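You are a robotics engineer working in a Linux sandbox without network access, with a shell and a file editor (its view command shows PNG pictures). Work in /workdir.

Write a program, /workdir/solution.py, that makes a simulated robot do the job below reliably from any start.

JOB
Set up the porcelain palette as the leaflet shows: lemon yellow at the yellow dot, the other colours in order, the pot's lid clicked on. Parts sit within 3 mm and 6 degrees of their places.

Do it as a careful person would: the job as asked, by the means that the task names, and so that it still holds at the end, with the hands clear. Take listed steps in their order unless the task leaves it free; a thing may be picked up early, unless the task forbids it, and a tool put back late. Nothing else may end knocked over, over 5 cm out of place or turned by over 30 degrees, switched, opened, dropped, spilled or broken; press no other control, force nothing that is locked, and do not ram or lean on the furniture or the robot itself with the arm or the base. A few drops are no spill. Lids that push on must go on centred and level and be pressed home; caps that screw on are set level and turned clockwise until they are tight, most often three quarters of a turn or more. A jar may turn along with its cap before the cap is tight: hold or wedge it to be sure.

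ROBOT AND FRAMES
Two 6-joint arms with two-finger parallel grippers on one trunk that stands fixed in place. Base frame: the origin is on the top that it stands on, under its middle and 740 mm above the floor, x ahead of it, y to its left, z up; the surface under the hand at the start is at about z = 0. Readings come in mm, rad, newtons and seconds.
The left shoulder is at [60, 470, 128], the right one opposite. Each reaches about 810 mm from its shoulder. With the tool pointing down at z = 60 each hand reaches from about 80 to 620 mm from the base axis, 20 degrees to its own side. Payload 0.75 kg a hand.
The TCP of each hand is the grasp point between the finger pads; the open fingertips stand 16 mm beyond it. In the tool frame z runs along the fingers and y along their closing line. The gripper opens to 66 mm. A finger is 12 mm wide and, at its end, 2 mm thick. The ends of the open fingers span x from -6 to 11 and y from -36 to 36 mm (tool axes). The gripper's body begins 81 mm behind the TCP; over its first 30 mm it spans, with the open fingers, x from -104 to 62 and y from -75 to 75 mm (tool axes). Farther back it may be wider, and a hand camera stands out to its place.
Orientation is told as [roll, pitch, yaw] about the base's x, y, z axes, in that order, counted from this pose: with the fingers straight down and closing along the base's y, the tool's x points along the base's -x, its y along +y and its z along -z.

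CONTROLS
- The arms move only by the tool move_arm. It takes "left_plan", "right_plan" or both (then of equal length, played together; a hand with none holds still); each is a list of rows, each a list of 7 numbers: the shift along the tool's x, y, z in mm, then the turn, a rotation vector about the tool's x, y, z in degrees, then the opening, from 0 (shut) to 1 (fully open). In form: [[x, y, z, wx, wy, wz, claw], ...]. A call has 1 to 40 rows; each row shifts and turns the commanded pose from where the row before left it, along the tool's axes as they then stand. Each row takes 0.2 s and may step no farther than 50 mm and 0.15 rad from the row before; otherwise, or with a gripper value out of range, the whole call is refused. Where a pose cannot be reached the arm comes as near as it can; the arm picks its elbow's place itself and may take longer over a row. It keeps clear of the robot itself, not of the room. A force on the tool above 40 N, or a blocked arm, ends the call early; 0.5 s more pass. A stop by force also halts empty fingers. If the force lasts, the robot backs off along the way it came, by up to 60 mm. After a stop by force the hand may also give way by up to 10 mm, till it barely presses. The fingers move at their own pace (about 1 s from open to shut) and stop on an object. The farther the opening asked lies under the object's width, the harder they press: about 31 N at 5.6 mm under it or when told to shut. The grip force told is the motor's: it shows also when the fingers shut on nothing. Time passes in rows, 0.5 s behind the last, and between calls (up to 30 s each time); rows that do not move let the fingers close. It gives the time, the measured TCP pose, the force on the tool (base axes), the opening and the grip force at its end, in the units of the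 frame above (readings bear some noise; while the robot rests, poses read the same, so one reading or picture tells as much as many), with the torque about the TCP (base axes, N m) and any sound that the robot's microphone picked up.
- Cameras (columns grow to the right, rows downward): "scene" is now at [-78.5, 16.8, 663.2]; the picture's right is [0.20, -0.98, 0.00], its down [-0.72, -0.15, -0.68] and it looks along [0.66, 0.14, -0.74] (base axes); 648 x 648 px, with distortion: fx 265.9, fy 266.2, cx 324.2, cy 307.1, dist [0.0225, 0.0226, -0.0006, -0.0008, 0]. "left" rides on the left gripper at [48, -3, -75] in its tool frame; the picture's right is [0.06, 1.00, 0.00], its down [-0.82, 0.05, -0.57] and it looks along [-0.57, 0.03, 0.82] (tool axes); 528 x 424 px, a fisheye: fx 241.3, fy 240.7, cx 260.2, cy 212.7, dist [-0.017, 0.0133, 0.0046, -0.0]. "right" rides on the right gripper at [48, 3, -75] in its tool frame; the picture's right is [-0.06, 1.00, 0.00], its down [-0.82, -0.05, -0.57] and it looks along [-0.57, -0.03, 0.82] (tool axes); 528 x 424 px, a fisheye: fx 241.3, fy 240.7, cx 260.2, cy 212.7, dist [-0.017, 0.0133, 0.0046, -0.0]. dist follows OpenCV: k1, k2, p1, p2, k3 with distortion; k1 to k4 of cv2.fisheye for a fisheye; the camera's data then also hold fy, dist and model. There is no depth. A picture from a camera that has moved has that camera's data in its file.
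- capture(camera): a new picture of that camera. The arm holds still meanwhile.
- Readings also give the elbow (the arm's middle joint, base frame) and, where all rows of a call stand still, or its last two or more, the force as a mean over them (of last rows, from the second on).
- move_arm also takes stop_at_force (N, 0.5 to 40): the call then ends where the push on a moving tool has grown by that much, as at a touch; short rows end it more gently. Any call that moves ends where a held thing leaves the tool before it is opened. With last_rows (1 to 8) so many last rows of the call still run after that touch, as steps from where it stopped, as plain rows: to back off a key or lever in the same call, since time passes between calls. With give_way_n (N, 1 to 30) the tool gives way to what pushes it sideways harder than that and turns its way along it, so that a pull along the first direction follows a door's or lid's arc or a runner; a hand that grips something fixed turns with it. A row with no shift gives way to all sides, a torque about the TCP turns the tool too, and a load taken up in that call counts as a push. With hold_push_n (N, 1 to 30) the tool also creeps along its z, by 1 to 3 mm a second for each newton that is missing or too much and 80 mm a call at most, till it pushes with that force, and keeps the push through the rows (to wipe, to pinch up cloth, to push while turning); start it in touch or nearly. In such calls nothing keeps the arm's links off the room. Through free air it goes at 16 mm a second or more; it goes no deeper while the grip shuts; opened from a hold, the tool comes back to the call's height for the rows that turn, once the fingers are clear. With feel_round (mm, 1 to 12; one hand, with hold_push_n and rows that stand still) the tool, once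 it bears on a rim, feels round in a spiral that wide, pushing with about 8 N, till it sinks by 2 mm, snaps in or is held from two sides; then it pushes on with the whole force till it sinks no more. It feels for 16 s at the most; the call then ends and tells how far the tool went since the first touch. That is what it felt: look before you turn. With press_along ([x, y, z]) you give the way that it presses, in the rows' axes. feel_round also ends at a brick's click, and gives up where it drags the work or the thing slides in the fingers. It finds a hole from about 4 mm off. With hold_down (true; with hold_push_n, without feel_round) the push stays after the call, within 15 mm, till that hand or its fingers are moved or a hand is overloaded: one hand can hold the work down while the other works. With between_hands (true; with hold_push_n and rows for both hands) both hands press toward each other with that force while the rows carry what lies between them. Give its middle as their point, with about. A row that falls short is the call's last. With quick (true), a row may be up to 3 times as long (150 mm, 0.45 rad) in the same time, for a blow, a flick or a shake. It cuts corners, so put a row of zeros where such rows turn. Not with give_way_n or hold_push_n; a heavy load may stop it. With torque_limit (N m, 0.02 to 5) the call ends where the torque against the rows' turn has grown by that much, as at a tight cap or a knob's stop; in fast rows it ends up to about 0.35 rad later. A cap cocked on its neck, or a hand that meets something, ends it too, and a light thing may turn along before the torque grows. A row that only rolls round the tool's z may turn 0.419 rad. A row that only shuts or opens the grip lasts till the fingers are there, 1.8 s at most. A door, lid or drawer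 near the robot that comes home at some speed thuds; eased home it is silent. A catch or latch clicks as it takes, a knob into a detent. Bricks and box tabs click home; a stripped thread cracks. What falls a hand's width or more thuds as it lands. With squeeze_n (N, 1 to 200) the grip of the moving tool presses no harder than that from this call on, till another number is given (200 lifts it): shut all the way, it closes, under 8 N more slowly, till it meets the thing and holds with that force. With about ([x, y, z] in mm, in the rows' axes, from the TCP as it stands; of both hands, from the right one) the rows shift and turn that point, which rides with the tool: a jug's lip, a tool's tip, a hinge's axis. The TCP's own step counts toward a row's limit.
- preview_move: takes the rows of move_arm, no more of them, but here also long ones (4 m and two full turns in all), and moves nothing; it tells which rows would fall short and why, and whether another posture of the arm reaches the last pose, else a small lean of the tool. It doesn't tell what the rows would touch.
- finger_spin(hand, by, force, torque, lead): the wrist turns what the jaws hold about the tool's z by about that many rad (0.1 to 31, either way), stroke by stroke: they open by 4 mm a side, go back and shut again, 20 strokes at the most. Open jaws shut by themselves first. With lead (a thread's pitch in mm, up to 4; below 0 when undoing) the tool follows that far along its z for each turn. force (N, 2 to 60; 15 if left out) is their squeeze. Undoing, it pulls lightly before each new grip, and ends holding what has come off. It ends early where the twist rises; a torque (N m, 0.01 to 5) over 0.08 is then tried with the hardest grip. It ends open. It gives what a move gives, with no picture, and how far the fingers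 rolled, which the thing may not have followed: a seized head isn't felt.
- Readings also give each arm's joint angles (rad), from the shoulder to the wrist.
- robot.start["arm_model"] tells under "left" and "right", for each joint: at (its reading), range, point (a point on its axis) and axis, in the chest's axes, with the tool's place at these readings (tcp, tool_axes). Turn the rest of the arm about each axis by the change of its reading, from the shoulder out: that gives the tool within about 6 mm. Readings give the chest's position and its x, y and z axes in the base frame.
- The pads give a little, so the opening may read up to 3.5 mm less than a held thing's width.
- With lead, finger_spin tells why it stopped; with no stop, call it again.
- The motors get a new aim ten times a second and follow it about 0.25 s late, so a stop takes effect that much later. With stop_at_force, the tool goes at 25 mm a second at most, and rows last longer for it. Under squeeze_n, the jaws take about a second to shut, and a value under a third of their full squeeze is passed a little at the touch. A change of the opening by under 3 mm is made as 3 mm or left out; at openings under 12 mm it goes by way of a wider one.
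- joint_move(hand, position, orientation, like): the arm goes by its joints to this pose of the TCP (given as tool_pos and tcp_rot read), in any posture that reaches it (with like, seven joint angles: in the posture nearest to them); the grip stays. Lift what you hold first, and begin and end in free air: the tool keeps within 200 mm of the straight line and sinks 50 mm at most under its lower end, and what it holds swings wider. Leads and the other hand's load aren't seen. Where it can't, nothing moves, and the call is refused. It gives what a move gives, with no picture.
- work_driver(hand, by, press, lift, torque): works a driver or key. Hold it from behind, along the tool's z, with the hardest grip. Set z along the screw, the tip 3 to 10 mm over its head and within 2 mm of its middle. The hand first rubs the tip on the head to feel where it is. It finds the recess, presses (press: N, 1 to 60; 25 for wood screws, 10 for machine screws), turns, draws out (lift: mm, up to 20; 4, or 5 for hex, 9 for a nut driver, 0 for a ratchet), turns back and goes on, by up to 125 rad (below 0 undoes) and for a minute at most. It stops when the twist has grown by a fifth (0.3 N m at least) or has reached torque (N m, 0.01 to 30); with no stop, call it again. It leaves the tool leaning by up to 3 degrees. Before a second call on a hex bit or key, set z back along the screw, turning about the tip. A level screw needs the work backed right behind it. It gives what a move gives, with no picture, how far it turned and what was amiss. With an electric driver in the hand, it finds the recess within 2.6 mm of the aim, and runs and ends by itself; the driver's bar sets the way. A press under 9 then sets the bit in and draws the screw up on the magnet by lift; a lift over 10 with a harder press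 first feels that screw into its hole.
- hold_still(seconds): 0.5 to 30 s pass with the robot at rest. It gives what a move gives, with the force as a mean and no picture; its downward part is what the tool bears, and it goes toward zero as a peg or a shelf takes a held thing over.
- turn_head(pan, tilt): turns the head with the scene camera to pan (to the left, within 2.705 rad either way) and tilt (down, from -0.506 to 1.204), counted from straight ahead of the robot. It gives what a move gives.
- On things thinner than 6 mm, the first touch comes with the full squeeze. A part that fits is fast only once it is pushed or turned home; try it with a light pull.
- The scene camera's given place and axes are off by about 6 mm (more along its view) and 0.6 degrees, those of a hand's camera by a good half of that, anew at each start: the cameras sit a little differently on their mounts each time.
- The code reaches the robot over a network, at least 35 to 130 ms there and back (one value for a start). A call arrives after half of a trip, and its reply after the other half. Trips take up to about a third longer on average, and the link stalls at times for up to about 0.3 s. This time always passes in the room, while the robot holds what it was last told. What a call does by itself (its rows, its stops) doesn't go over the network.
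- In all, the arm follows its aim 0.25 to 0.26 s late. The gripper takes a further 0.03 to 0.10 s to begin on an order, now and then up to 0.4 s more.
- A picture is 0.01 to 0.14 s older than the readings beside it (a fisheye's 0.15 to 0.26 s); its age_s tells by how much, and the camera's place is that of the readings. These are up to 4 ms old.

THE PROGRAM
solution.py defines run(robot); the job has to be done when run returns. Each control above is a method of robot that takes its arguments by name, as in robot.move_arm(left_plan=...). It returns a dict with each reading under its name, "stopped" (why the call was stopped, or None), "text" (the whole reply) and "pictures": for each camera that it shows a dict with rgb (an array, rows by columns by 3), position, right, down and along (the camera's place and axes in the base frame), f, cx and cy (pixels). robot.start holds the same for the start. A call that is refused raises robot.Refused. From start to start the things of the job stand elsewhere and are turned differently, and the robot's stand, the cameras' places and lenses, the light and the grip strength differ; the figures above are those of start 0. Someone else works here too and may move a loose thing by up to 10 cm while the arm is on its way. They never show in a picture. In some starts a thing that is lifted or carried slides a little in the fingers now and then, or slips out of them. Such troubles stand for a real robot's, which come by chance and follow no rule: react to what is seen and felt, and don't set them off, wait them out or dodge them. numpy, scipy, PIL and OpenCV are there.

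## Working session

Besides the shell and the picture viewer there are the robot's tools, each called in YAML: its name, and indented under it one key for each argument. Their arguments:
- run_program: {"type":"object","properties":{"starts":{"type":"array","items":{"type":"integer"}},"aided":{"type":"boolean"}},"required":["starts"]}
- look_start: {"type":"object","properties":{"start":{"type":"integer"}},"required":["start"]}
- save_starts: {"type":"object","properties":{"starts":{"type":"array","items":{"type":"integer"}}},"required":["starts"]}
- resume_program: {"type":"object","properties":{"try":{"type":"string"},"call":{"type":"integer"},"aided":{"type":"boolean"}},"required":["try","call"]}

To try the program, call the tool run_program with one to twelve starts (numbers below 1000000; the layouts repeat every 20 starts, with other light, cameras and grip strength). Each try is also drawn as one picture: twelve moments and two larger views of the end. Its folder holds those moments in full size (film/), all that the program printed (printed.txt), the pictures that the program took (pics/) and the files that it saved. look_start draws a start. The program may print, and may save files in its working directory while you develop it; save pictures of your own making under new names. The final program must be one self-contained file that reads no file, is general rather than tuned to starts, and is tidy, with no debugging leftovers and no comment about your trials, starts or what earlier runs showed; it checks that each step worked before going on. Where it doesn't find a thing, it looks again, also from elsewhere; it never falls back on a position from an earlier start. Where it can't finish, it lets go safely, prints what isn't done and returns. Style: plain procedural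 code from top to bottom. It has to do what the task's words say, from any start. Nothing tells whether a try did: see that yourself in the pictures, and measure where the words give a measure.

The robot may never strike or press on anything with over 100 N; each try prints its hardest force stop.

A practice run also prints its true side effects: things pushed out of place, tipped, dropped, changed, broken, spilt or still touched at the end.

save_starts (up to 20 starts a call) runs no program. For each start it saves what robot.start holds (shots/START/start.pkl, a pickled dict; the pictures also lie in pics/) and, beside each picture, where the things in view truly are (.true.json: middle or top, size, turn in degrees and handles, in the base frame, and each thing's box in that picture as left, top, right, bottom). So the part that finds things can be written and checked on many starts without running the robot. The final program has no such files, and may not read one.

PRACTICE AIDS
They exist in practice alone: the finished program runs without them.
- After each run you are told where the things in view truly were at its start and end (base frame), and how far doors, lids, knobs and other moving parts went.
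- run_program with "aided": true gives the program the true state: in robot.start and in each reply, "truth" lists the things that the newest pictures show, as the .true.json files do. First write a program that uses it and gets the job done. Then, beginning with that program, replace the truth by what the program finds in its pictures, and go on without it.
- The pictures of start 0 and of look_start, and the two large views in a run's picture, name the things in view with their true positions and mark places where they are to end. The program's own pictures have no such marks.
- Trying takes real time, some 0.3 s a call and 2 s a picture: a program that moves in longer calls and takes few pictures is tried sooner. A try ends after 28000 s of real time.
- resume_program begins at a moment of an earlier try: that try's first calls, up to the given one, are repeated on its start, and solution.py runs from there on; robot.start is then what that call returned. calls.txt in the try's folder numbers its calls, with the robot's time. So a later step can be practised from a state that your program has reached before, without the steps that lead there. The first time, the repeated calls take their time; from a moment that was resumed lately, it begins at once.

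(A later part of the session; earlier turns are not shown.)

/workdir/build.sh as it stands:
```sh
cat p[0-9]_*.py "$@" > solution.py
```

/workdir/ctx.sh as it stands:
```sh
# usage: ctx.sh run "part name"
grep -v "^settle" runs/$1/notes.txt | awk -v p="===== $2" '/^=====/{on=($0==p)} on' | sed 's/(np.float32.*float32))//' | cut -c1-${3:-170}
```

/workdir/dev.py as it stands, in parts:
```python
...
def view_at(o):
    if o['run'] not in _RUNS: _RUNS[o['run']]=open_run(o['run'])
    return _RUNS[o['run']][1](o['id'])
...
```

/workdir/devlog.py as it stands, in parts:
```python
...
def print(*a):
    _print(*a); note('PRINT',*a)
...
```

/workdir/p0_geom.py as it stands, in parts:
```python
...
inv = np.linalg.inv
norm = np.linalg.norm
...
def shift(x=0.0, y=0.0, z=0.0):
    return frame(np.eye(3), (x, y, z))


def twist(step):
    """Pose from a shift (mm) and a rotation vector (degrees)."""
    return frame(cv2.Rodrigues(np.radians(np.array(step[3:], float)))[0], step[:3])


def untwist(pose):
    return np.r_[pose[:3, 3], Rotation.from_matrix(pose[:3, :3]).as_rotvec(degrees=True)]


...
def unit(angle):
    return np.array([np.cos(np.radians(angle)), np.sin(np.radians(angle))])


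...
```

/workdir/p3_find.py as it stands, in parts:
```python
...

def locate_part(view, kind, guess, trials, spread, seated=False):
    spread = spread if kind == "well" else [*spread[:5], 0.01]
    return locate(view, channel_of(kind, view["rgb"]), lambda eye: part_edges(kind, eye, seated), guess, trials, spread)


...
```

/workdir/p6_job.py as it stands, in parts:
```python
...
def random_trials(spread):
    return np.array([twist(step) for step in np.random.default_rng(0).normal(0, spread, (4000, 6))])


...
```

```bash
cd /workdir && sed -i 's/^def locate_part(view, kind, guess, trials, spread, seated=False):/def locate_part(view, kind, guess, trials, spread, seated=False, coarse=False):/; s/    return locate(view, channel_of(kind, view\["rgb"\]), lambda eye: part_edges(kind, eye, seated), guess, trials, spread)/    channel = channel_of(kind, view["rgb"])\n    return locate(view, channel, lambda eye: part_edges(kind, eye, seated), guess, trials, spread, coarse)/' p3_find.py && cat > t42.py <<'EOF'
from t23 import *
X=[o for o in S if o['tag']=='first' and o['old'][2]>.8];X=[o for k,o in enumerate(X) if o['kind']!='well' or k%3==0]
T=random_trials([7,7,7,13,13,7]);coarse=int(sys.argv[1]);rng=np.random.default_rng(0);R={};t=time.time()
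for o in X:
    v=view_at(o);k=o['kind'];ref=locate_part(v,k,o['ref'],[],[2]*6)[0]
    for tilt in(15,25):
        g=ref@shift(z=10)@twist([*rng.normal(size=3)*4,*unit(rng.uniform(0,360))*tilt,rng.normal()*4*(k=='well')])@shift(z=-10)
        p,h,s=locate_part(v,k,g,T,[5,5,8,8,8,8],False,bool(coarse));d=untwist(inv(ref)@p);good=norm(d[:3])<3.5 and norm(d[3:5])<5
        R.setdefault((k,tilt),[]).append((good,s>.7))
        if not good and s>.7: print(k,tilt,d,s)
for k,x in R.items(): x=np.array(x);print(k,len(x),'good',(x[:,0]&x[:,1]).sum(),'false',(~x[:,0]&x[:,1]).sum())
print((time.time()-t)/len(X)/2)
EOF
(python3 t42.py 0 > o1.txt & python3 t42.py 1 > o2.txt; wait); cat o1.txt o2.txt
```

```text
well 15 [-0.07  2.5  -1.83  8.2  -0.01 -0.17] 0.9435483870967742
well 15 [ 2.58 -0.18 -1.24 -1.37 -7.54 -0.21] 0.9354838709677419
well 25 [ 2.43 -0.84 -0.84 -3.63 -7.3  -0.46] 0.9274193548387096
cup 15 [ 0.65 -1.62 -0.22 -5.34 -2.38 -5.5 ] 0.9791666666666666
cup 15 [ 0.53  1.4  -0.05  5.13 -1.93 -0.05] 0.8942307692307693
cup 25 [  6.66  -0.1    1.09   0.69 -23.05  -4.8 ] 0.9583333333333334
cup 25 [  3.26   3.96   0.74  16.45  -9.71 -15.93] 0.7980769230769231
cup 15 [ 0.53  3.71  0.31 12.67 -2.14 -1.54] 0.9711538461538461
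cup 25 [-1.56 -1.16  0.17 -4.08  5.17 -1.04] 0.9615384615384616
well 15 [ 2.92 -0.88 -1.75 -3.41 -8.36 -0.37] 0.9516129032258065
well 25 [ 2.61 -1.86 -1.24 -6.83 -7.68 -0.66] 0.9596774193548387
cup 25 [ 0.5   1.43 -0.1   4.81 -2.03  4.35] 0.9423076923076923
cup 25 [ -1.54   1.27  -1.58   1.51   4.89 -19.82] 0.8269230769230769
lid 25 [ 0.16 -0.19  0.79 -4.42 -2.6  -7.28] 0.9230769230769231
well 25 [ 2.75 -0.64 -1.6  -2.98 -7.76 -0.46] 0.9032258064516129
cup 25 [ 1.44  0.63 -0.07  1.34 -5.28  8.72] 0.9711538461538461
cup 25 [  6.3   -0.66   0.91  -2.16 -21.76  -0.37] 0.96875
cup 15 [-1.9   0.94 -0.62  2.27  6.29 -2.73] 0.9711538461538461
cup 25 [  3.13   4.04  -2.05   9.57 -15.55  11.22] 0.8461538461538461
well 15 [  5.49  -1.05  -0.05  -4.6  -18.33  -0.72] 0.75
well 25 [ 3.07 -0.3  -1.78 -1.91 -8.68 -0.94] 0.8145161290322581
well 25 [ 0.86 -1.15 -0.08 -4.22 -2.87 -0.75] 0.9196428571428571
well 15 [ 2.66 -0.41 -0.9  -1.86 -8.14 -0.3 ] 1.0
well 25 [ 2.39 -0.45 -0.97 -2.01 -7.23 -0.29] 1.0
cup 15 [  3.65   3.69  -0.01  12.16 -13.54  12.24] 0.9326923076923077
cup 25 [  6.24  -1.35   0.84  -2.62 -21.63 -10.19] 0.9791666666666666
cup 15 [ 1.82  1.41 -0.56  4.1  -5.93  4.53] 0.9166666666666666
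cup 25 [ 2.32 -2.32  3.24 -5.67 -7.73  1.08] 0.8846153846153846
well 25 [ 1.88 -0.97 -0.46 -3.68 -5.7  -0.43] 0.9596774193548387
well 15 [-0.16  1.54 -0.63  5.2  -0.25 -0.82] 0.8660714285714286
well 15 [ 2.62  0.03 -1.32 -0.45 -7.79 -0.2 ] 0.9758064516129032
well 25 [  3.29   0.3   -1.43   0.44 -10.01  -0.17] 0.9596774193548387
pot 25 [ 10.56   6.59   4.11   6.91 -19.63  20.15] 0.9137931034482759
lid 25 [ 0.33  3.23  0.23 28.38 -3.12  1.28] 1.0
('well', 15) 31 good 24 false 7
('well', 25) 31 good 22 false 8
('cup', 15) 23 good 17 false 6
('cup', 25) 23 good 13 false 10
('pot', 15) 7 good 7 false 0
('pot', 25) 7 good 6 false 1
('lid', 15) 5 good 5 false 0
('lid', 25) 5 good 3 false 2
0.19406203970764624
well 15 [-0.07  2.59 -1.87  8.49 -0.05 -0.17] 0.9516129032258065
well 15 [ 1.87  0.22 -1.24  0.13 -5.16 -0.16] 0.9516129032258065
well 25 [ 2.32 -0.46 -1.07 -2.17 -6.78 -0.34] 0.9435483870967742
well 15 [ 2.53  0.69 -2.16  1.53 -6.7  -0.02] 0.8629032258064516
cup 15 [ 1.99 -2.91  0.16 -9.7  -6.86  0.18] 0.96875
cup 15 [ 2.01  3.35  0.44 11.62 -8.02  8.41] 0.8557692307692307
cup 25 [  6.63  -0.08   1.17   0.75 -23.06  -4.78] 0.9583333333333334
cup 25 [ 2.76  1.84  0.44  7.17 -9.88 -0.2 ] 0.8269230769230769
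cup 15 [ 0.52  3.66  0.38 12.39 -2.14  0.16] 0.9711538461538461
cup 25 [ 0.89  1.37 -0.02  4.24 -3.65  9.48] 0.9615384615384616
well 15 [ 2.78 -0.91 -1.65 -3.48 -7.96 -0.38] 0.9758064516129032
well 25 [ 2.56 -1.76 -1.22 -6.5  -7.53 -0.64] 0.9758064516129032
well 15 [  5.25   0.14  -4.22  -1.94 -13.13  -0.36] 0.8225806451612904
cup 25 [  3.15   7.41  -4.29  17.32 -16.28   2.99] 0.7211538461538461
lid 15 [-0.14 -0.25  0.89 -5.81  1.6   0.27] 0.9230769230769231
lid 25 [ 0.16 -0.24  0.81 -4.47 -2.61 -7.3 ] 0.9230769230769231
well 25 [ 1.08 -1.61 -0.09 -5.98 -3.32 -0.94] 0.9464285714285714
well 25 [ 2.96 -0.54 -1.65 -2.76 -8.45 -0.44] 0.9032258064516129
well 15 [ -3.85  -3.91   5.88 -12.42  15.05   5.06] 0.7407407407407407
cup 25 [ 1.42  0.63 -0.09  1.32 -5.22  8.72] 0.9711538461538461
cup 25 [  4.84  -3.1   -0.21 -12.79 -16.11   4.25] 0.8846153846153846
cup 15 [-1.76  0.85 -0.58  2.1   5.8  -0.82] 0.9903846153846154
cup 25 [ 1.98  2.29 -0.66  6.99 -7.04 -1.19] 0.9423076923076923
lid 25 [-0.58 -0.16  1.45 -2.15  5.24 -0.09] 0.9807692307692307
well 25 [ 1.59  1.21  1.31  5.29 -3.91 -1.26] 0.9017857142857143
well 15 [  3.77  -0.6   -1.75  -2.95 -11.24  -1.13] 0.7903225806451613
well 25 [ 1.48 -0.52 -0.34 -2.04 -5.13 -0.62] 0.8660714285714286
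well 25 [ 0.86 -1.17 -0.12 -4.32 -2.84 -0.74] 0.9375
well 15 [-4.07  1.18 -3.55  2.44 10.07  0.07] 0.8951612903225806
well 25 [ 2.19 -0.18 -1.   -1.05 -6.51 -0.25] 1.0
cup 25 [  6.26  -1.24   0.87  -2.28 -21.7  -10.09] 0.9791666666666666
cup 15 [ 1.1   1.42 -0.81  3.79 -3.75 12.72] 0.90625
cup 25 [ 2.16 -2.34  3.19 -5.76 -7.21  0.96] 0.8846153846153846
well 15 [ 1.78 -0.55 -0.75 -2.29 -5.2  -0.29] 0.9758064516129032
well 25 [ 1.91 -0.95 -0.47 -3.61 -5.82 -0.42] 0.9596774193548387
well 15 [-0.16  1.52 -0.64  5.13 -0.24 -0.81] 0.8660714285714286
well 15 [ 2.62  0.1  -1.39 -0.2  -7.78 -0.18] 0.967741935483871
well 25 [ 1.72  0.83 -1.2   2.36 -4.79  0.03] 0.9596774193548387
cup 25 [-1.81  1.89 -1.45  4.37  6.09 -6.49] 0.8653846153846154
pot 25 [ 12.2    5.89   4.57   6.25 -21.64  15.59] 0.896551724137931
lid 25 [ 0.28  3.27  0.54 29.9  -6.72 15.49] 1.0
('well', 15) 31 good 20 false 11
('well', 25) 31 good 21 false 10
('cup', 15) 23 good 18 false 5
('cup', 25) 23 good 13 false 10
('pot', 15) 7 good 7 false 0
('pot', 25) 7 good 6 false 1
('lid', 15) 5 good 4 false 1
('lid', 25) 5 good 2 false 3
0.22172341021624478
```

```bash
cd /workdir && sed -i 's/^def locate_part(view, kind, guess, trials, spread, seated=False, coarse=False):/def locate_part(view, kind, guess, trials, spread, seated=False):/; s/lambda eye: part_edges(kind, eye, seated), guess, trials, spread, coarse)/lambda eye: part_edges(kind, eye, seated), guess, trials, spread)/' p3_find.py && sh build.sh devlog.py && python3 -c "import solution" && python3 -m pyflakes solution.py 2>&1 | head
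```

```text
python3.13: No module named pyflakes
```

run_program:
  starts: [5,6,7,8]

```text
start 5: the program ran to its end; ended at 1490 s after 786 calls; force stops 0; side effects: none; picture: runs/026_start5/film.png
truly, at the start (base frame, mm): porcelain palette middle [344.0, -28.0, 7.0], turned -93.0 degrees; lemon yellow paint well middle [306.0, 277.0, 14.0], turned -92.0 degrees; ochre paint well middle [246.0, -411.0, 14.0], turned -89.0 degrees; orange paint well middle [214.0, 354.0, 14.0], turned -82.0 degrees; scarlet paint well middle [334.0, -410.0, 14.0], turned 86.0 degrees; rose paint well middle [223.0, 190.0, 14.0], turned -87.0 degrees; violet paint well middle [244.0, -247.0, 14.0], turned -84.0 degrees; ultramarine paint well middle [332.0, -246.0, 14.0], turned 86.0 degrees; turquoise paint well middle [311.0, 195.0, 14.0], turned 93.0 degrees; sap green paint well middle [219.0, 272.0, 14.0], turned 98.0 degrees; burnt sienna paint well middle [245.0, -329.0, 14.0], turned 86.0 degrees; slate grey paint well middle [302.0, 359.0, 14.0], turned 93.0 degrees; lamp black paint well middle [333.0, -328.0, 14.0], turned -84.0 degrees; small mixing cup middle [389.0, 364.0, 14.0], turned -87.0 degrees; small mixing cup middle [399.0, 200.0, 14.0], turned -87.0 degrees; small mixing cup middle [420.0, -244.0, 14.0], turned -89.0 degrees
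truly, at the end (base frame, mm): porcelain palette middle [343.0, -27.0, 7.0], turned -93.0 degrees; lemon yellow paint well middle [268.0, -24.0, 18.0], turned 88.0 degrees; ochre paint well middle [280.0, 13.0, 18.0], turned 57.0 degrees; orange paint well middle [309.0, 40.0, 18.0], turned 27.0 degrees; scarlet paint well middle [346.0, 49.0, 18.0], turned -3.0 degrees; rose paint well middle [384.0, 37.0, 18.0], turned -33.0 degrees; violet paint well middle [410.0, 7.0, 18.0], turned -62.0 degrees; ultramarine paint well middle [418.0, -30.0, 18.0], turned -93.0 degrees; turquoise paint well middle [406.0, -68.0, 18.0], turned -123.0 degrees; sap green paint well middle [378.0, -93.0, 18.0], turned -152.0 degrees; burnt sienna paint well middle [340.0, -102.0, 18.0], turned 177.0 degrees; slate grey paint well middle [302.0, -90.0, 18.0], turned 147.0 degrees; lamp black paint well middle [276.0, -62.0, 18.0], turned 117.0 degrees; small mixing cup middle [247.0, 79.0, 18.0], turned -89.0 degrees; small mixing cup middle [448.0, 69.0, 18.0], turned 5.0 degrees; small mixing cup middle [237.0, -123.0, 18.0], turned -88.0 degrees
rose: stopped in row 12 (left hand): the held thing left the tool; the commanded pose is now the measured one
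The palette is set up.

start 6: the program ran to its end; ended at 1565 s after 832 calls; force stops 0; side effects: none; picture: runs/026_start6/film.png
truly, at the start (base frame, mm): porcelain palette middle [352.0, 76.0, 7.0], turned -85.0 degrees; lemon yellow paint well middle [308.0, 378.0, 14.0], turned -97.0 degrees; ochre paint well middle [242.0, -305.0, 14.0], turned -93.0 degrees; orange paint well middle [224.0, 464.0, 14.0], turned -87.0 degrees; scarlet paint well middle [329.0, -310.0, 14.0], turned 82.0 degrees; rose paint well middle [217.0, 300.0, 14.0], turned -92.0 degrees; violet paint well middle [251.0, -141.0, 14.0], turned -88.0 degrees; ultramarine paint well middle [339.0, -147.0, 14.0], turned 82.0 degrees; turquoise paint well middle [305.0, 296.0, 14.0], turned 88.0 degrees; sap green paint well middle [220.0, 382.0, 14.0], turned 93.0 degrees; burnt sienna paint well middle [246.0, -223.0, 14.0], turned 82.0 degrees; slate grey paint well middle [312.0, 460.0, 14.0], turned 88.0 degrees; lamp black paint well middle [334.0, -228.0, 14.0], turned -88.0 degrees; small mixing cup middle [400.0, 456.0, 14.0], turned -92.0 degrees; small mixing cup middle [393.0, 293.0, 14.0], turned -92.0 degrees; small mixing cup middle [427.0, -152.0, 14.0], turned -93.0 degrees
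truly, at the end (base frame, mm): porcelain palette middle [351.0, 76.0, 7.0], turned -86.0 degrees; lemon yellow paint well middle [276.0, 70.0, 18.0], turned 95.0 degrees; ochre paint well middle [283.0, 108.0, 18.0], turned 65.0 degrees; orange paint well middle [308.0, 138.0, 18.0], turned 35.0 degrees; scarlet paint well middle [344.0, 151.0, 18.0], turned 4.0 degrees; rose paint well middle [383.0, 144.0, 18.0], turned -26.0 degrees; violet paint well middle [412.0, 118.0, 18.0], turned -56.0 degrees; ultramarine paint well middle [426.0, 81.0, 18.0], turned -85.0 degrees; turquoise paint well middle [419.0, 43.0, 18.0], turned -115.0 degrees; sap green paint well middle [393.0, 13.0, 18.0], turned -145.0 degrees; burnt sienna paint well middle [356.0, 1.0, 18.0], turned -175.0 degrees; slate grey paint well middle [318.0, 9.0, 18.0], turned 154.0 degrees; lamp black paint well middle [289.0, 34.0, 18.0], turned 124.0 degrees; small mixing cup middle [444.0, 185.0, 18.0], turned 6.0 degrees; small mixing cup middle [242.0, 169.0, 18.0], turned -86.0 degrees; small mixing cup middle [459.0, -17.0, 18.0], turned -123.0 degrees
orange: not clearly seen
The palette is set up.

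start 7: the program ran to its end; ended at 1534 s after 837 calls; force stops 0; side effects: none; picture: runs/026_start7/film.png
truly, at the start (base frame, mm): porcelain palette middle [351.0, 80.0, 7.0], turned -95.0 degrees; lemon yellow paint well middle [325.0, 388.0, 14.0], turned -100.0 degrees; ochre paint well middle [241.0, -318.0, 14.0], turned -90.0 degrees; orange paint well middle [245.0, 478.0, 14.0], turned -90.0 degrees; scarlet paint well middle [329.0, -317.0, 14.0], turned 85.0 degrees; rose paint well middle [230.0, 314.0, 14.0], turned -95.0 degrees; violet paint well middle [240.0, -154.0, 14.0], turned -85.0 degrees; ultramarine paint well middle [328.0, -153.0, 14.0], turned 85.0 degrees; turquoise paint well middle [318.0, 306.0, 14.0], turned 85.0 degrees; sap green paint well middle [238.0, 396.0, 14.0], turned 90.0 degrees; burnt sienna paint well middle [240.0, -236.0, 14.0], turned 85.0 degrees; slate grey paint well middle [333.0, 470.0, 14.0], turned 85.0 degrees; lamp black paint well middle [328.0, -235.0, 14.0], turned -85.0 degrees; small mixing cup middle [421.0, 461.0, 14.0], turned -95.0 degrees; small mixing cup middle [405.0, 298.0, 14.0], turned -95.0 degrees; small mixing cup middle [416.0, -153.0, 14.0], turned -90.0 degrees
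truly, at the end (base frame, mm): porcelain palette middle [350.0, 79.0, 7.0], turned -95.0 degrees; lemon yellow paint well middle [275.0, 86.0, 18.0], turned 85.0 degrees; ochre paint well middle [289.0, 123.0, 18.0], turned 55.0 degrees; orange paint well middle [318.0, 147.0, 18.0], turned 25.0 degrees; scarlet paint well middle [356.0, 155.0, 18.0], turned -5.0 degrees; rose paint well middle [393.0, 142.0, 18.0], turned -35.0 degrees; violet paint well middle [417.0, 112.0, 18.0], turned -65.0 degrees; ultramarine paint well middle [425.0, 73.0, 18.0], turned -95.0 degrees; turquoise paint well middle [412.0, 37.0, 18.0], turned -125.0 degrees; sap green paint well middle [382.0, 11.0, 18.0], turned -154.0 degrees; burnt sienna paint well middle [343.0, 5.0, 18.0], turned 175.0 degrees; slate grey paint well middle [307.0, 19.0, 18.0], turned 145.0 degrees; lamp black paint well middle [283.0, 48.0, 18.0], turned 115.0 degrees; small mixing cup middle [459.0, 172.0, 18.0], turned 170.0 degrees; small mixing cup middle [257.0, 189.0, 18.0], turned -100.0 degrees; small mixing cup middle [241.0, -13.0, 18.0], turned -93.0 degrees
sap green: does not sit in its place
cup 4: does not sit in its place
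The palette is set up.

start 8: the program ran to its end; ended at 1770 s after 931 calls; force stops 0; side effects: none; picture: runs/026_start8/film.png
truly, at the start (base frame, mm): porcelain palette middle [347.0, 67.0, 7.0], turned -89.0 degrees; lemon yellow paint well middle [313.0, 379.0, 14.0], turned -98.0 degrees; ochre paint well middle [247.0, -318.0, 14.0], turned -91.0 degrees; orange paint well middle [228.0, 465.0, 14.0], turned -88.0 degrees; scarlet paint well middle [335.0, -319.0, 14.0], turned 84.0 degrees; rose paint well middle [221.0, 301.0, 14.0], turned -93.0 degrees; violet paint well middle [249.0, -154.0, 14.0], turned -86.0 degrees; ultramarine paint well middle [337.0, -155.0, 14.0], turned 84.0 degrees; turquoise paint well middle [309.0, 297.0, 14.0], turned 87.0 degrees; sap green paint well middle [225.0, 383.0, 14.0], turned 92.0 degrees; burnt sienna paint well middle [248.0, -236.0, 14.0], turned 84.0 degrees; slate grey paint well middle [316.0, 461.0, 14.0], turned 87.0 degrees; lamp black paint well middle [336.0, -237.0, 14.0], turned -86.0 degrees; small mixing cup middle [404.0, 457.0, 14.0], turned -93.0 degrees; small mixing cup middle [397.0, 293.0, 14.0], turned -93.0 degrees; small mixing cup middle [425.0, -156.0, 14.0], turned -91.0 degrees
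truly, at the end (base frame, mm): porcelain palette middle [347.0, 67.0, 7.0], turned -89.0 degrees; lemon yellow paint well middle [271.0, 66.0, 18.0], turned 92.0 degrees; ochre paint well middle [281.0, 104.0, 18.0], turned 61.0 degrees; orange paint well middle [307.0, 131.0, 18.0], turned 31.0 degrees; scarlet paint well middle [344.0, 143.0, 18.0], turned 1.0 degrees; rose paint well middle [382.0, 134.0, 18.0], turned -29.0 degrees; violet paint well middle [410.0, 106.0, 18.0], turned -59.0 degrees; ultramarine paint well middle [421.0, 69.0, 18.0], turned -87.0 degrees; turquoise paint well middle [413.0, 32.0, 18.0], turned -119.0 degrees; sap green paint well middle [386.0, 3.0, 18.0], turned -149.0 degrees; burnt sienna paint well middle [348.0, -7.0, 18.0], turned -178.0 degrees; slate grey paint well middle [311.0, 2.0, 18.0], turned 151.0 degrees; lamp black paint well middle [283.0, 28.0, 18.0], turned 121.0 degrees; small mixing cup middle [445.0, 171.0, 18.0], turned 1.0 degrees; small mixing cup middle [243.0, 166.0, 18.0], turned -89.0 degrees; small mixing cup middle [450.0, -31.0, 18.0], turned -43.0 degrees
violet: not clearly seen
turquoise: no grip is free and within reach
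cup 4: does not sit in its place
cup 4: does not sit in its place
The palette is set up.
```

```bash
cd /workdir; for s in 5 6 7 8; do echo start $s; awk '/^=====/{if(p)printf "%s:%d ",p,n; p=$2$3;n=0} /^seated\?/{n++} END{print p":"n}' runs/026_start$s/notes.txt; grep -E "snap" runs/026_start$s/notes.txt | cut -c1-150; grep RESULT runs/026_start$s/notes.txt | awk '{printf "%s ",$NF} END{print ""}'; done; sh ctx.sh 026_start7 "sap green" | grep -v "^#view" | tail -45
```

```text
start 5
lemonyellow:1 ochre:1 orange:1 scarlet:1 rose:1 violet:1 ultramarine:1 turquoise:1 sapgreen:1 burntsienna:1 slategrey:1 lampblack:1 cup1:4 cup2:1 cup3:1 cup4:1 pot:1 lid:1
TEXT 780 move_arm None ['heard: snap']
1.00 0.99 1.00 0.98 1.01 1.01 1.01 1.00 0.87 0.90 0.98 0.98 1.01 1.00 0.99 0.96 0.98 0.97 1.02 1.00 
start 6
lemonyellow:1 ochre:1 orange:1 scarlet:1 rose:1 violet:1 ultramarine:1 turquoise:1 sapgreen:1 burntsienna:1 slategrey:1 lampblack:1 cup1:1 cup2:1 cup3:1 cup4:1 pot:1 lid:1
TEXT 826 move_arm None ['heard: snap']
1.00 0.96 1.00 0.99 1.00 1.01 1.00 1.00 1.00 0.97 0.99 1.02 0.98 0.90 0.90 0.96 0.98 1.00 0.98 0.98 
start 7
lemonyellow:1 ochre:1 orange:1 scarlet:1 rose:1 violet:1 ultramarine:1 turquoise:1 sapgreen:2 burntsienna:1 slategrey:1 lampblack:1 cup1:1 cup2:1 cup3:1 cup4:2 pot:1 lid:1
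TEXT 831 move_arm None ['heard: snap']
1.01 1.02 1.00 1.00 0.96 0.94 1.00 0.97 1.02 1.09 0.91 1.01 1.01 1.01 1.00 0.99 0.62 0.96 1.00 0.98 0.98 1.00 
start 8
lemonyellow:1 ochre:1 orange:1 scarlet:1 rose:1 violet:1 ultramarine:3 turquoise:1 sapgreen:1 burntsienna:1 slategrey:1 lampblack:1 cup1:1 cup2:1 cup3:1 cup4:3 pot:1 lid:1
TEXT 925 move_arm None ['heard: snap']
0.98 1.01 1.00 1.00 0.98 1.02 1.00 0.99 1.01 0.93 1.00 0.99 0.86 1.02 0.92 0.64 0.63 1.01 0.95 0.95 1.02 1.02 
held [-0.  -0.2 -0.1 -0.1  0.5 -0.1] [46, 57] 0.57 49.10
palette [-0.1  0.1 -0.2  0.  -0.   0. ] 187 0.79
off [-0.4  0.4  0.2 -0.  -0.1  0.1]
bear 4 0 [-0.9 -1.6  0.3] [1.99, 3.68, 1.99]
height 4.50
bear 4 1.50 [-1.2 -1.3 -2. ] [-1.05, -2.66, -1.3]
height 1.50
bear 7 0.00 [-0.5  0.2  0.8] [4.69, 8.9, 5.9]
height 0.80
held [-0.  -0.2 -0.2  0.1  0.3 -0.3] [51, 60] 0.64 49.10
palette [-0.3 -0.   0.4 -0.2  0.2  0.2] 144 0.82
seated? [ 1.7  0.3  0.5 -0.   0.3 -0.2]
palette [ 0.7  0.1 -0.  -0.  -0.1 -0.3] 257 0.84
RESULT sap green [ 2.9 -0.1  1.3  1.  -1.9 -1. ] 84 0.75 1.02
PRINT sap green: does not sit in its place
survey [348.5  84.9] -3.69  10 10 0.93
plan right 2.61 True [ -31.3   -0.  -177.3]
found 11.44 {'sap green': 1.02}
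first [380.8  18.8  10.1] [ 2.7  0.5 -1.4] [-0.5  0.5] -153.19 109 0.97
plan right 2.12 True [ -31.3   -0.  -177.3]
second [379.1  18.4   9.6] [-1.1  0.3] -153.31 84 0.75 8.98
gripped 49.10 33.00
held [ 0.4 -0.5  0.6 -0.   0.2 -0.3] [52, 55] 0.69 49.10
held [ 0.1 -0.2  0.1  0.5 -0.1 -0.5] [46, 49] 0.57 49.10
palette [-2.7 -0.9  1.2  0.8 -1.6  0.8] 278 0.80
held [ 0.3 -0.2  0.3  0.1 -0.2  0. ] [50, 50] 0.62 49.10
palette [-0.7 -0.2  0.1 -0.   0.   0.1] 247 0.85
off [ 0.   0.  -0.5 -0.1 -0.1  0.3]
held [ 0.4 -0.1  0.3 -0.2 -0.2  0.2] [56, 56] 0.70 49.10
palette [-0.9 -0.4 -0.1  0.   0.2 -0.1] 200 0.81
off [-1.   0.3  0.8  0.3  0.2 -0.2]
held [ 0.4 -0.1  0.3  0.1 -0.2 -0.1] [54, 55] 0.68 49.10
palette [ 0.   0.3  0.2  0.  -0.  -0. ] 193 0.80
off [-0.4 -0.4 -0.2 -0.  -0.   0.2]
bear 4 0 [-1.  -0.  -1.2] [3.68, 6.75, 2.33]
height 3.00
bear 7 0.00 [-0.6 -0.4 -1.4] [4.41, 8.78, 6.97]
height 0.10
bear 7 0.00 [ 0.   0.2 -0. ] [3.84, 8.49, 7.87]
height -0.00
held [ 0.2 -0.   0.1  0.  -0.6  0.1] [59, 61] 0.74 49.10
palette [-0.3 -0.   0.1 -0.1  0.   0. ] 155 0.82
seated? [ 1.2 -0.2 -0.   0.2  0.2  0.1]
palette [ 0.7  0.2 -0.   0.   0.1 -0. ] 258 0.84
RESULT sap green [ 0.8 -0.1 -0.4  0.6 -0.2 -0. ] 88 0.79 1.09
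```

View /workdir/runs/026_start8/film.png

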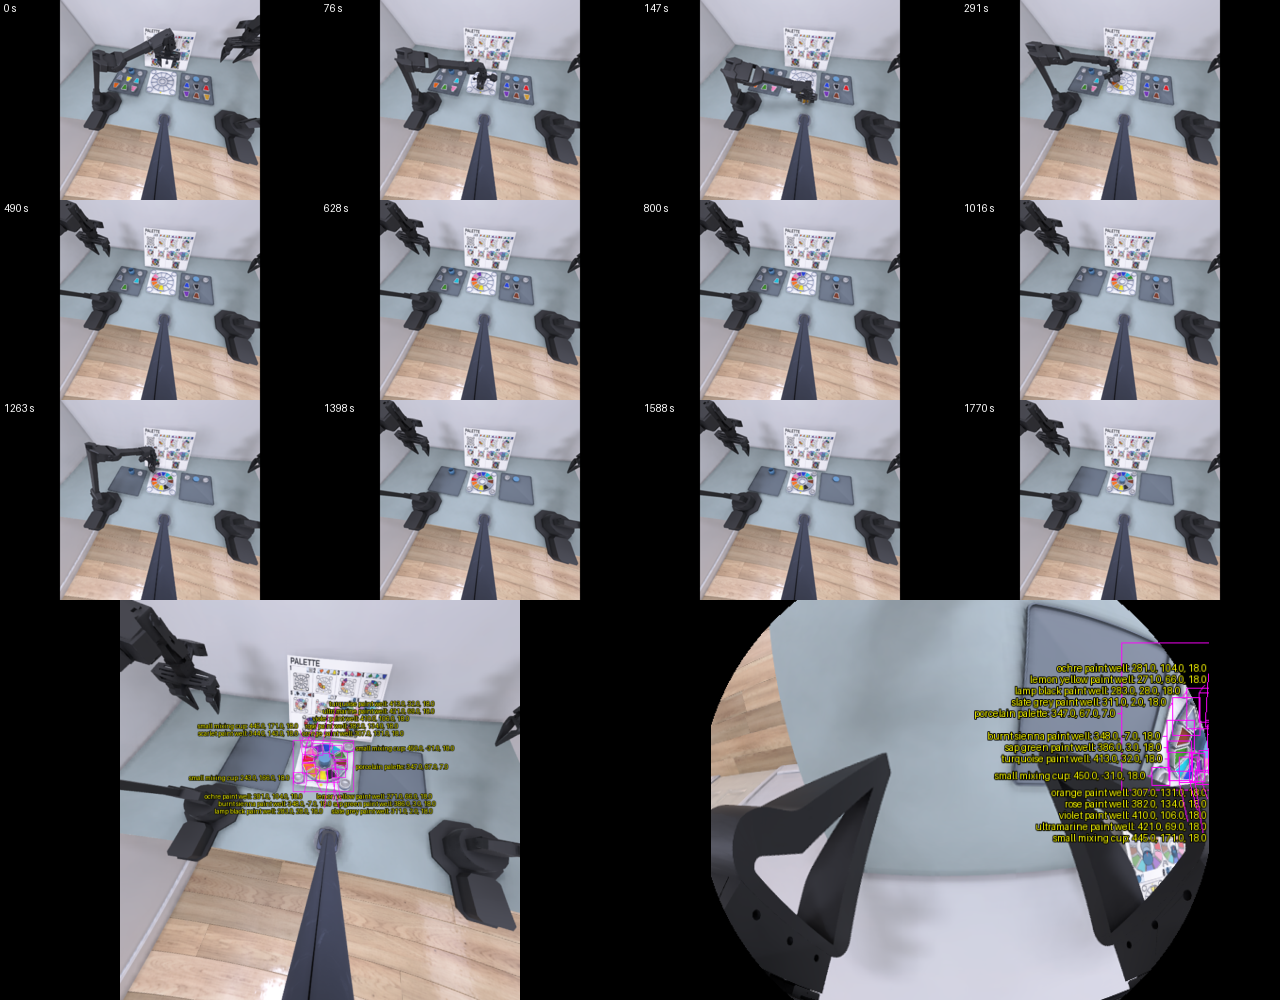

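```bash
cd /workdir && sh ctx.sh 026_start8 "cup 4" | grep -E "^(plan|first|second|gripped|held|seated|RESULT|PRINT|height|off|#view)" | awk '/^#view/{v=$2;next}{print v": "$0}'; echo; sh ctx.sh 026_start7 "cup 4" | grep -E "^(plan|first|second|gripped|held|seated|RESULT|PRINT|height|off|#view)" | awk '/^#view/{v=$2;next}{print v": "$0}'
```

```text
194: plan right 1.50 True [  0. -20.   0.]
195: first [ 425.7 -156.1    2.6] [-3.9  4.7 -0.8] [-0.5  0.2] -0.00 104 1.00
195: plan right 0.50 True [  0. -20.   0.]
196: second [ 424.7 -156.7    3.1] [-0.2  0.1] -0.00 98 0.94 30.00
196: gripped 42.90 24.80
197: held [-0.1  0.1 -0.3 -0.  -0.8  0. ] [47, 62] 0.78 42.90
198: held [-0.5 -0.3  0.7 -0.5 -0.   0. ] [51, 56] 0.65 42.90
199: held [-0.2  0.2  0.3  0.5  0.  -0. ] [61, 61] 0.77 42.90
199: off [-0.5  0.1 -0.3  0.   0.5 -0.1]
200: held [-0.2  0.1  0.3  0.4 -0.  -0. ] [62, 64] 0.78 42.90
200: off [-0.1 -1.3 -0.5  0.2  0.6  0.3]
201: held [-0.2  0.1  0.3  0.4  0.  -0. ] [63, 65] 0.80 42.90
201: off [-0.6  0.4 -1.   0.   0.4  0.3]
201: height 4.62
201: height 4.12
201: height 2.82
201: height 3.02
202: held [-0.7  0.2 -0.4  1.   7.6 -0. ] [17, 55, 39, 61] 0.75 42.90 SLID [-0.6 -0.6 -0.9 -0.3  8.3  0. ]
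202: seated? [ 0.1 -2.   1.6 -0.3  8.3  0.1]
203: RESULT cup 4 [-0.9 -1.   2.5 -6.3  4.5 -0. ] 67 0.80 0.64
203: PRINT cup 4: does not sit in its place
204: plan right 1.82 True [-10.5 -18.1 -59.4]
205: first [447.8 -34.9   6.9] [-0.6 -0.1 -0.7] [4.8 6.7] 1.55 99 0.95
205: plan right 2.24 True [-14.6 -25.4 -58.8]
206: first [447.4 -35.5   7.4] [-0.4 -0.6  0.5] [5.3 7.2] 1.54 95 0.91
206: plan right -1.64 True [-14.6 -25.4 -58.8]
207: second [447.9 -35.7   8.4] [5.5 7.6] 1.54 85 0.82 13.67
207: gripped 42.60 25.40
208: held [ 1.1  2.5  0.2  1.1 -0.4  0. ] [26, 64] 0.79 42.60
209: held [ 0.8  0.5 -0.4  0.4 -0.9  0. ] [45, 49] 0.56 42.60
210: held [ 0.1  0.2 -0.2  0.3  0.1 -0. ] [53, 54] 0.65 42.60
210: off [ 0.6  0.9  1.1 -0.1 -0.1 -0.2]
211: held [ 0.2  0.3 -0.2  0.4 -0.1 -0. ] [63, 67] 0.78 42.60
211: off [-0.9  0.  -1.1 -0.   0.  -0.1]
211: height 3.31
211: height 2.51
211: height 2.41
212: held [-0.1 -0.6 -1.1 -7.1  5.1  0. ] [15, 60, 35, 60] 0.74 42.20 SLID [-0.1 -0.6 -1.1 -7.1  5.1  0. ]
212: seated? [-0.3 -0.5  1.2 -7.1  4.7 -0.2]
213: RESULT cup 4 [ 1.5  1.2 -1.4 -5.9  3.9 -0. ] 51 0.61 0.63
213: PRINT cup 4: does not sit in its place
214: plan right 1.96 True [-14.6 -25.4 -58.8]
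215: first [446.3 -35.3   7.2] [-3.5 -2.8  3.6] [6.9 7.1] 1.53 87 0.84
215: plan right 1.81 True [-14.6 -25.4 -58.8]
216: second [447.5 -36.5   8.4] [6.7 7.8] 1.58 82 0.79 13.21
216: gripped 41.80 24.80
217: held [ 0.9  2.4 -0.4  0.9  0.7 -0. ] [25, 59] 0.77 41.80
218: held [-0.   0.6 -0.5  0.3  0.4 -0. ] [53, 56] 0.68 41.80
219: held [-0.2  0.3 -0.3  0.2  0.6  0. ] [52, 58] 0.67 41.80
219: off [-0.   0.4  0.6 -0.2  0.1  0.2]
220: held [ 0.  -0.   0.  -0.1 -0.1  0. ] [64, 62] 0.82 41.80
220: off [ 0.4 -0.9  1.6  0.6 -0.5 -0.3]
220: height 5.55
220: height 4.25
220: height 1.75
220: height 0.65
220: height 0.55
221: held [-0.7 -1.3  1.  -1.1  0.2 -0. ] [55, 61] 0.71 41.80
221: seated? [ 0.6  0.9  0.2 -0.4 -0.2 -0. ]
222: RESULT cup 4 [-0.  -0.2  0.1  0.   0.5 -0. ] 74 0.88 1.01

175: plan right 1.09 True [-15.7 -15.7 -89. ]
176: first [ 418.8 -317.9    1.5] [-5.  -0.2 -3.2] [-1.5  1.2] -0.00 103 0.99
176: plan right 0.09 True [-15.7 -15.7 -89. ]
177: second [ 417.2 -316.9    1.9] [-1.8  0.8] 0.01 90 0.87 30.00
177: gripped 42.80 33.60
178: held [-0.2  2.   0.1  0.9 -0.1 -0. ] [19, 69, 69, 68] 0.88 42.80
179: held [ 0.7 -0.   0.2  0.9 -0.7 -0. ] [41, 52] 0.53 42.80
180: held [ 1.   0.3 -0.2  1.2 -1.2  0. ] [37, 50] 0.47 42.80
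180: off [ 1.   0.3 -1.1 -0.1  0.1 -0.3]
181: held [-0.2 -0.1  0.1  0.6  0.9 -0. ] [50, 57] 0.64 42.80
181: off [-0.1 -0.2 -0.7 -0.1  0.  -0. ]
181: height 3.12
181: height 2.32
181: height 2.32
182: held [-0.2 -0.7  0.1 -4.8  0.4  0. ] [19, 64, 53, 65] 0.80 42.80 SLID [-0.2 -0.7  0.1 -4.8  0.4  0. ]
182: seated? [-0.1 -0.4  2.1 -4.4  0.7 -0.1]
183: RESULT cup 4 [ 1.7  0.9 -1.1 -6.   3.8 -0. ] 56 0.67 0.62
183: PRINT cup 4: does not sit in its place
184: plan right 1.20 True [-10.5 -18.1 -59.4]
185: first [440.9 -25.9  10.8] [-2.7 -2.8  2.9] [4.4 5.5] -3.96 94 0.90
185: plan right 1.35 True [-10.5 -18.1 -59.4]
186: second [439.7 -26.3  10.5] [4.9 5.5] -3.98 81 0.78 14.51
186: gripped 42.80 33.20
187: held [ 0.1  0.7 -0.4  0.5 -0.2  0. ] [50, 57] 0.75 42.80
188: held [ 0.9  0.1 -0.2  0.  -1.7  0. ] [42, 50] 0.55 42.80
189: held [ 1.  -0.5  0.1 -0.5 -1.7  0. ] [45, 45] 0.59 42.80
189: off [ 0.7 -0.8  1.6 -0.1  0.1 -0. ]
190: held [ 0.1  0.5 -0.4  0.4  0.  -0. ] [55, 60] 0.72 42.80
190: off [ 1.6  0.   0.   0.6 -0.4 -0.1]
191: held [ 0.1  0.4 -0.4  0.3 -0.  -0. ] [58, 59] 0.76 42.80
191: off [-0.4 -0.4  0.9 -0.3 -0.1 -0.1]
191: height 3.74
191: height 2.34
191: height 1.04
191: height 0.84
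192: held [-0.7 -2.2  1.1 -2.8  1.5 -0. ] [28, 39] 0.37 42.80
192: seated? [ 1.   1.3 -0.   0.   0.2 -0.3]
193: RESULT cup 4 [ 0.7 -0.1  0.  -0.1  0.7 -0. ] 72 0.85 0.96
```

```bash
cd /workdir && cat > cx.sh <<'EOF'
sh ctx.sh "$1" "$2" 200 | grep -E "^(survey|found|plan|first|second|gripped|held|seated|RESULT|PRINT|height|off|#view${3})" | awk '/^#view/{v=$2;next}{print v": "$0}'
EOF
sh cx.sh 026_start8 turquoise | head -22; echo;  sh cx.sh 026_start5 "cup 1" "|palette"; echo; sh cx.sh 026_start8 ultramarine "|palette"
```

```text
107: survey [351.   69.4] 1.46  11 11 1.08
107: plan left 3.73 True [  -0.   -0. -180.]
108: found 4.05 {'sap green': 1.04, 'turquoise': 1.01, 'slate grey': 0.42, 'pot': 0.63}
108: first [296.6 300.8   4.5] [-0.5 -8.2  0.5] [3.6 2. ] 89.51 104 0.93
108: plan left 7.30 True [  0. -20.   0.]
109: found 4.54 {'turquoise': 1.11, 'slate grey': 0.67}
109: first [294.1 302.6   4.8] [-2.5  1.8  0.3] [5.6 1.4] 89.96 100 0.89
109: PRINT turquoise: no grip is free and within reach
110: survey [350.8  69.4] 1.45  11 11 1.08
110: plan left 3.72 True [  -0.   -0. -180.]
111: found 4.83 {'turquoise': 0.99, 'sap green': 0.92, 'slate grey': 0.42, 'pot': 0.53}
111: first [296.8 300.8   3.5] [ 2.8 -1.7 -1.3] [3.2 3.2] 89.64 109 0.97
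111: plan left 6.21 True [  0. -10.   0.]
112: found 3.52 {'turquoise': 1.2, 'slate grey': 0.64, 'sap green': 0.43}
112: first [296.5 300.4   4.6] [-0.3 -0.4  1.1] [3.2 1. ] 89.00 100 0.89
112: plan left 2.68 True [  0. -10.   0.]
113: second [300.1 303.3   5.3] [5.1 1.6] 90.30 98 0.90 4.27
113: gripped 49.40 24.90
114: held [ 0.6  0.1  0.7 -0.8 -0.8 -0. ] [6, 77, 74, 78] 0.92 49.40
115: held [ 0.5 -0.6 -0.3  0.5 -0.2  0.6] [57, 53] 0.68 49.40
116: held [ 0.6 -0.5 -0.4  0.8 -0.   0.6] [55, 56] 0.65 49.40
116: off [-0.6 -1.7 -2.3 -0.3  0.4  0.3]

137: survey [347.5 -17.6] -2.87  6 6 0.94
137: plan left 0.56 True [  7.9   7.9 -89.8]
138: found 4.50 {'pot': 0.79, 'cup 1': 0.95}
138: first [400.  194.3   4.9] [-0.7 -2.4  0.4] [-0.7  2.3] -0.00 101 0.97
138: plan left -0.44 True [  7.9   7.9 -89.8]
139: second [399.7 196.1   5.7] [-1.1  2.7] 0.00 97 0.93 30.00
139: gripped 42.70 33.50
140: held [-0.2  1.2  0.3  0.1 -0.5  0. ] [17, 54, 57, 56] 0.75 42.70
141: held [ 0.2 -0.4  1.1 -3.1  0.9  0. ] [42, 46] 0.53 42.70
141: palette [ 4.2  0.   1.2 -1.5 -0.8  0.2] 236 0.69
142: held [ 0.4 -0.3  0.9 -3.1  0.1  0. ] [35, 50] 0.64 42.70 SLID [ 0.4 -0.3  0.9 -3.1  0.1  0. ]
142: palette [-0.5  0.5 -0.1 -0.1 -0.   0. ] 203 0.66
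142: off [-1.3 -0.7  2.1 -3.2  0.3  0. ]
143: held [-0.1 -0.2  0.1 -0.8 -0.4  0. ] [45, 47] 0.58 42.70
143: palette [ 0.3  0.3 -0.5 -0.   0.1  0.1] 199 0.70
143: off [ 0.1  0.2  0.  -0.1 -0.2 -0.1]
144: held [-0.  -0.3  0.3 -0.8 -0.6  0. ] [46, 51] 0.59 42.70
144: palette [-0.1  0.3 -0.3 -0.1 -0.1  0. ] 136 0.75
144: off [ 0.3 -0.5  1.3  0.2  0.   0.1]
144: height 3.77
144: height 2.07
144: height 1.87
145: held [ 0.2 -0.   0.7 -0.   0.1 -0. ] [44, 58] 0.56 42.70
145: palette [-1.  -0.1 -1.1  0.1  0.3 -0.5] 109 0.75
145: seated? [ 0.6 -1.3  3.  -0.4  0.1  0.5]
146: held [ 0.2 -0.1  0.8 -0.2 -1.4  0. ] [40, 49] 0.51 42.70
146: palette [ 0.8 -0.6 -0.2 -0.2  0.   0. ] 129 0.72
146: off [ 0.6  0.3  0.5  0.  -0.2  0.1]
146: height 3.57
146: height 2.67
146: height 1.97
147: held [-0.1 -0.6  0.7 -1.4 -0.2 -0. ] [51, 58] 0.65 42.70
147: palette [-0.6  0.2 -0.7 -0.1  0.3  0. ] 116 0.76
147: seated? [ 0.7 -0.8  2.7 -0.4 -0.1 -0.1]
148: held [-0.1 -0.6  0.8 -1.3 -0.3 -0. ] [44, 53] 0.56 42.70
148: palette [ 0.2 -0.2  0.4 -0.1 -0.2 -0. ] 129 0.72
148: off [ 0.3  0.4  0.6  0.1 -0.   0.1]
148: height 6.11
148: height 2.41
148: height 1.91
149: held [-0.1 -0.7  0.8 -1.5  0.1 -0. ] [43, 53] 0.55 42.70
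149: palette [-0.3  0.5 -0.5  0.1  0.3  0. ] 115 0.75
149: seated? [ 0.5 -0.7  2.4 -0.4 -0.1 -0.1]
150: held [-0.1 -0.7  0.8 -1.5 -0.3 -0. ] [44, 54] 0.57 42.40
150: palette [ 0.3  0.2  0.8 -0.1 -0.3  0.2] 130 0.71
150: off [-0.9 -0.6  1.5  0.2  0.1 -0.2]
151: held [-0.1 -0.7  0.9 -1.6 -0.3 -0. ] [39, 51] 0.51 42.40
151: palette [-0.1  0.1  0.2  0.  -0.1  0. ] 135 0.78
151: off [-0.1 -0.3 -0.6 -0.1  0.1 -0.2]
151: height 4.89
151: height 3.39
151: height 2.59
151: height 0.79
151: height 0.69
152: held [-0.1 -1.1  0.8 -3.1 -0.4 -0. ] [30, 61] 0.79 42.40 SLID [-0.1 -1.1  0.8 -3.1 -0.4 -0. ]
152: palette [-1.5  0.6 -0.5 -0.   0.   0.2] 110 0.78
152: seated? [-0.3 -2.1  2.  -3.4 -0.4 -0.1]
153: palette [ 2.3 -0.8  2.1  0.3 -0.4  0. ] 231 0.71
153: RESULT cup 1 [-0.  -0.2 -0.1  0.7 -1.   0. ] 79 0.89 1.01

87: survey [351.1  69.3] 1.45  12 12 1.25
87: plan right 5.29 False [0. 0. 0.]
88: found 3.50 {'ultramarine': 1.13, 'burnt sienna': 0.67, 'lamp black': 0.54, 'lid': 0.95, 'cup 4': 1.04}
88: first [ 337.6 -158.8    3.4] [-4.5 -2.3 -0.1] [0.8 1.7] 81.75 101 0.90
88: plan right 4.29 False [0. 0. 0.]
89: second [ 337.6 -158.8    3.9] [0.6 2.5] 81.73 100 0.89 30.00
89: gripped 49.40 25.40
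90: held [ 0.7 -0.1  0.3  0.1 -0.1  0.3] [18, 78, 79, 78] 0.92 49.40
91: survey [351.   69.3] 1.44  12 12 1.10
91: plan left 2.28 True [  -0.   -0. -180.]
92: found 1.13 {'ultramarine': 1.23}
92: first [149.7  19.7   0.8] [-1.6  1.2 -0.3] [ 3.1 -0.6] 93.69 100 0.89
92: plan left 1.28 True [  -0.   -0. -180.]
93: second [154.   18.3   3.3] [ 5.4 -2.1] 93.59 106 0.95 30.00
93: gripped 49.40 24.80
94: held [-2.   0.2  1.8  1.  -0.2 -0.3] [9, 74, 75, 75] 0.89 49.40
95: held [ 0.1 -0.2 -0.  -0.3 -0.5  0.2] [54, 56] 0.65 49.40
95: palette [ 2.3 -0.9  0.5 -1.3  5.5  0.5] 296 0.77
96: held [ 0.2 -0.2  0.1  0.5 -0.8 -0.3] [58, 58] 0.70 49.40
96: palette [ 2.  -0.9  2.7 -0.5  0.  -0.2] 276 0.75
96: off [-0.8 -1.6 -3.5  0.1  0.5  0.3]
97: held [ 0.3 -0.3  0.2 -0.2 -0.7  0.1] [68, 68] 0.82 49.40
97: palette [ 1.7  0.1  0.1  0.  -0.1  0.2] 245 0.74
97: off [-0.1 -1.5 -0.3 -0.1 -0.1 -0. ]
98: held [ 0.2 -0.2 -0.   0.1 -0.6  0. ] [66, 66] 0.80 49.40
98: palette [ 0.2 -0.   0.5 -0.  -0.  -0. ] 237 0.73
98: off [-0.4 -0.1 -1.  -0.1 -0.   0.1]
98: height 4.54
98: height 1.54
98: height 1.24
99: held [ 0.2 -0.1  0.9  1.1  0.9 -0.5] [39, 76] 0.90 49.40 SLID [ 0.2 -0.1  0.9  1.1  0.9 -0.5]
99: palette [ 0.6  0.4 -0.3  0.   0.  -0. ] 232 0.73
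99: seated? [ 0.7 -0.7  2.4  1.3  0.8 -0.8]
100: held [ 0.1 -0.   0.1  0.3 -0.3  0. ] [65, 67] 0.77 49.40
100: palette [-0.6 -0.9  0.8 -0.1 -0.  -0.1] 242 0.74
100: off [-1.1  0.9 -0.  -0.   0.2  0.2]
101: held [ 0.1  0.1  0.2  0.4 -0.1 -0.1] [68, 69] 0.81 49.40
101: palette [-0.1 -0.1 -0.1 -0.  -0.   0.1] 248 0.74
101: off [-0.6 -0.5  0.1 -0.3  0.1  0. ]
101: height 4.39
101: height 2.49
101: height 2.29
102: held [ 0.3  0.1  0.5  0.4 -0.3 -0. ] [70, 70] 0.83 49.40
102: palette [ 1.   0.5 -0.2  0.1 -0.1  0.1] 236 0.74
102: seated? [ 1.2 -0.8  2.5  0.2 -0.1 -0.2]
103: held [ 0.1  0.1  0.2  0.3 -0.1 -0. ] [66, 67] 0.79 49.40
103: palette [-0.8 -0.4  0.4 -0.1  0.  -0.1] 246 0.74
103: off [-0.8  0.9  0.  -0.1  0.1  0.1]
104: held [ 0.1  0.1  0.3  0.4 -0.1 -0.2] [65, 66] 0.77 49.40
104: palette [ 0.   0.1 -0.4  0.1 -0.1 -0. ] 242 0.72
104: off [-0.2  0.1 -0.6 -0.2 -0.1  0.1]
104: height 4.27
104: height 3.27
104: height 2.97
104: height 1.77
104: height 1.37
105: held [ 0.2  0.   0.7  0.1 -0.3  0.6] [61, 74] 0.73 49.40
105: palette [ 0.5  0.4 -0.2  0.   0.1  0.2] 223 0.71
105: seated? [ 1.2 -0.3  1.5  0.3 -0.1 -0.3]
106: palette [-1.8 -0.7  0.2 -0.   0.  -0.4] 314 0.75
106: RESULT ultramarine [ 0.5 -0.3  0.   0.5 -0.8  1. ] 104 0.93 1.00
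```

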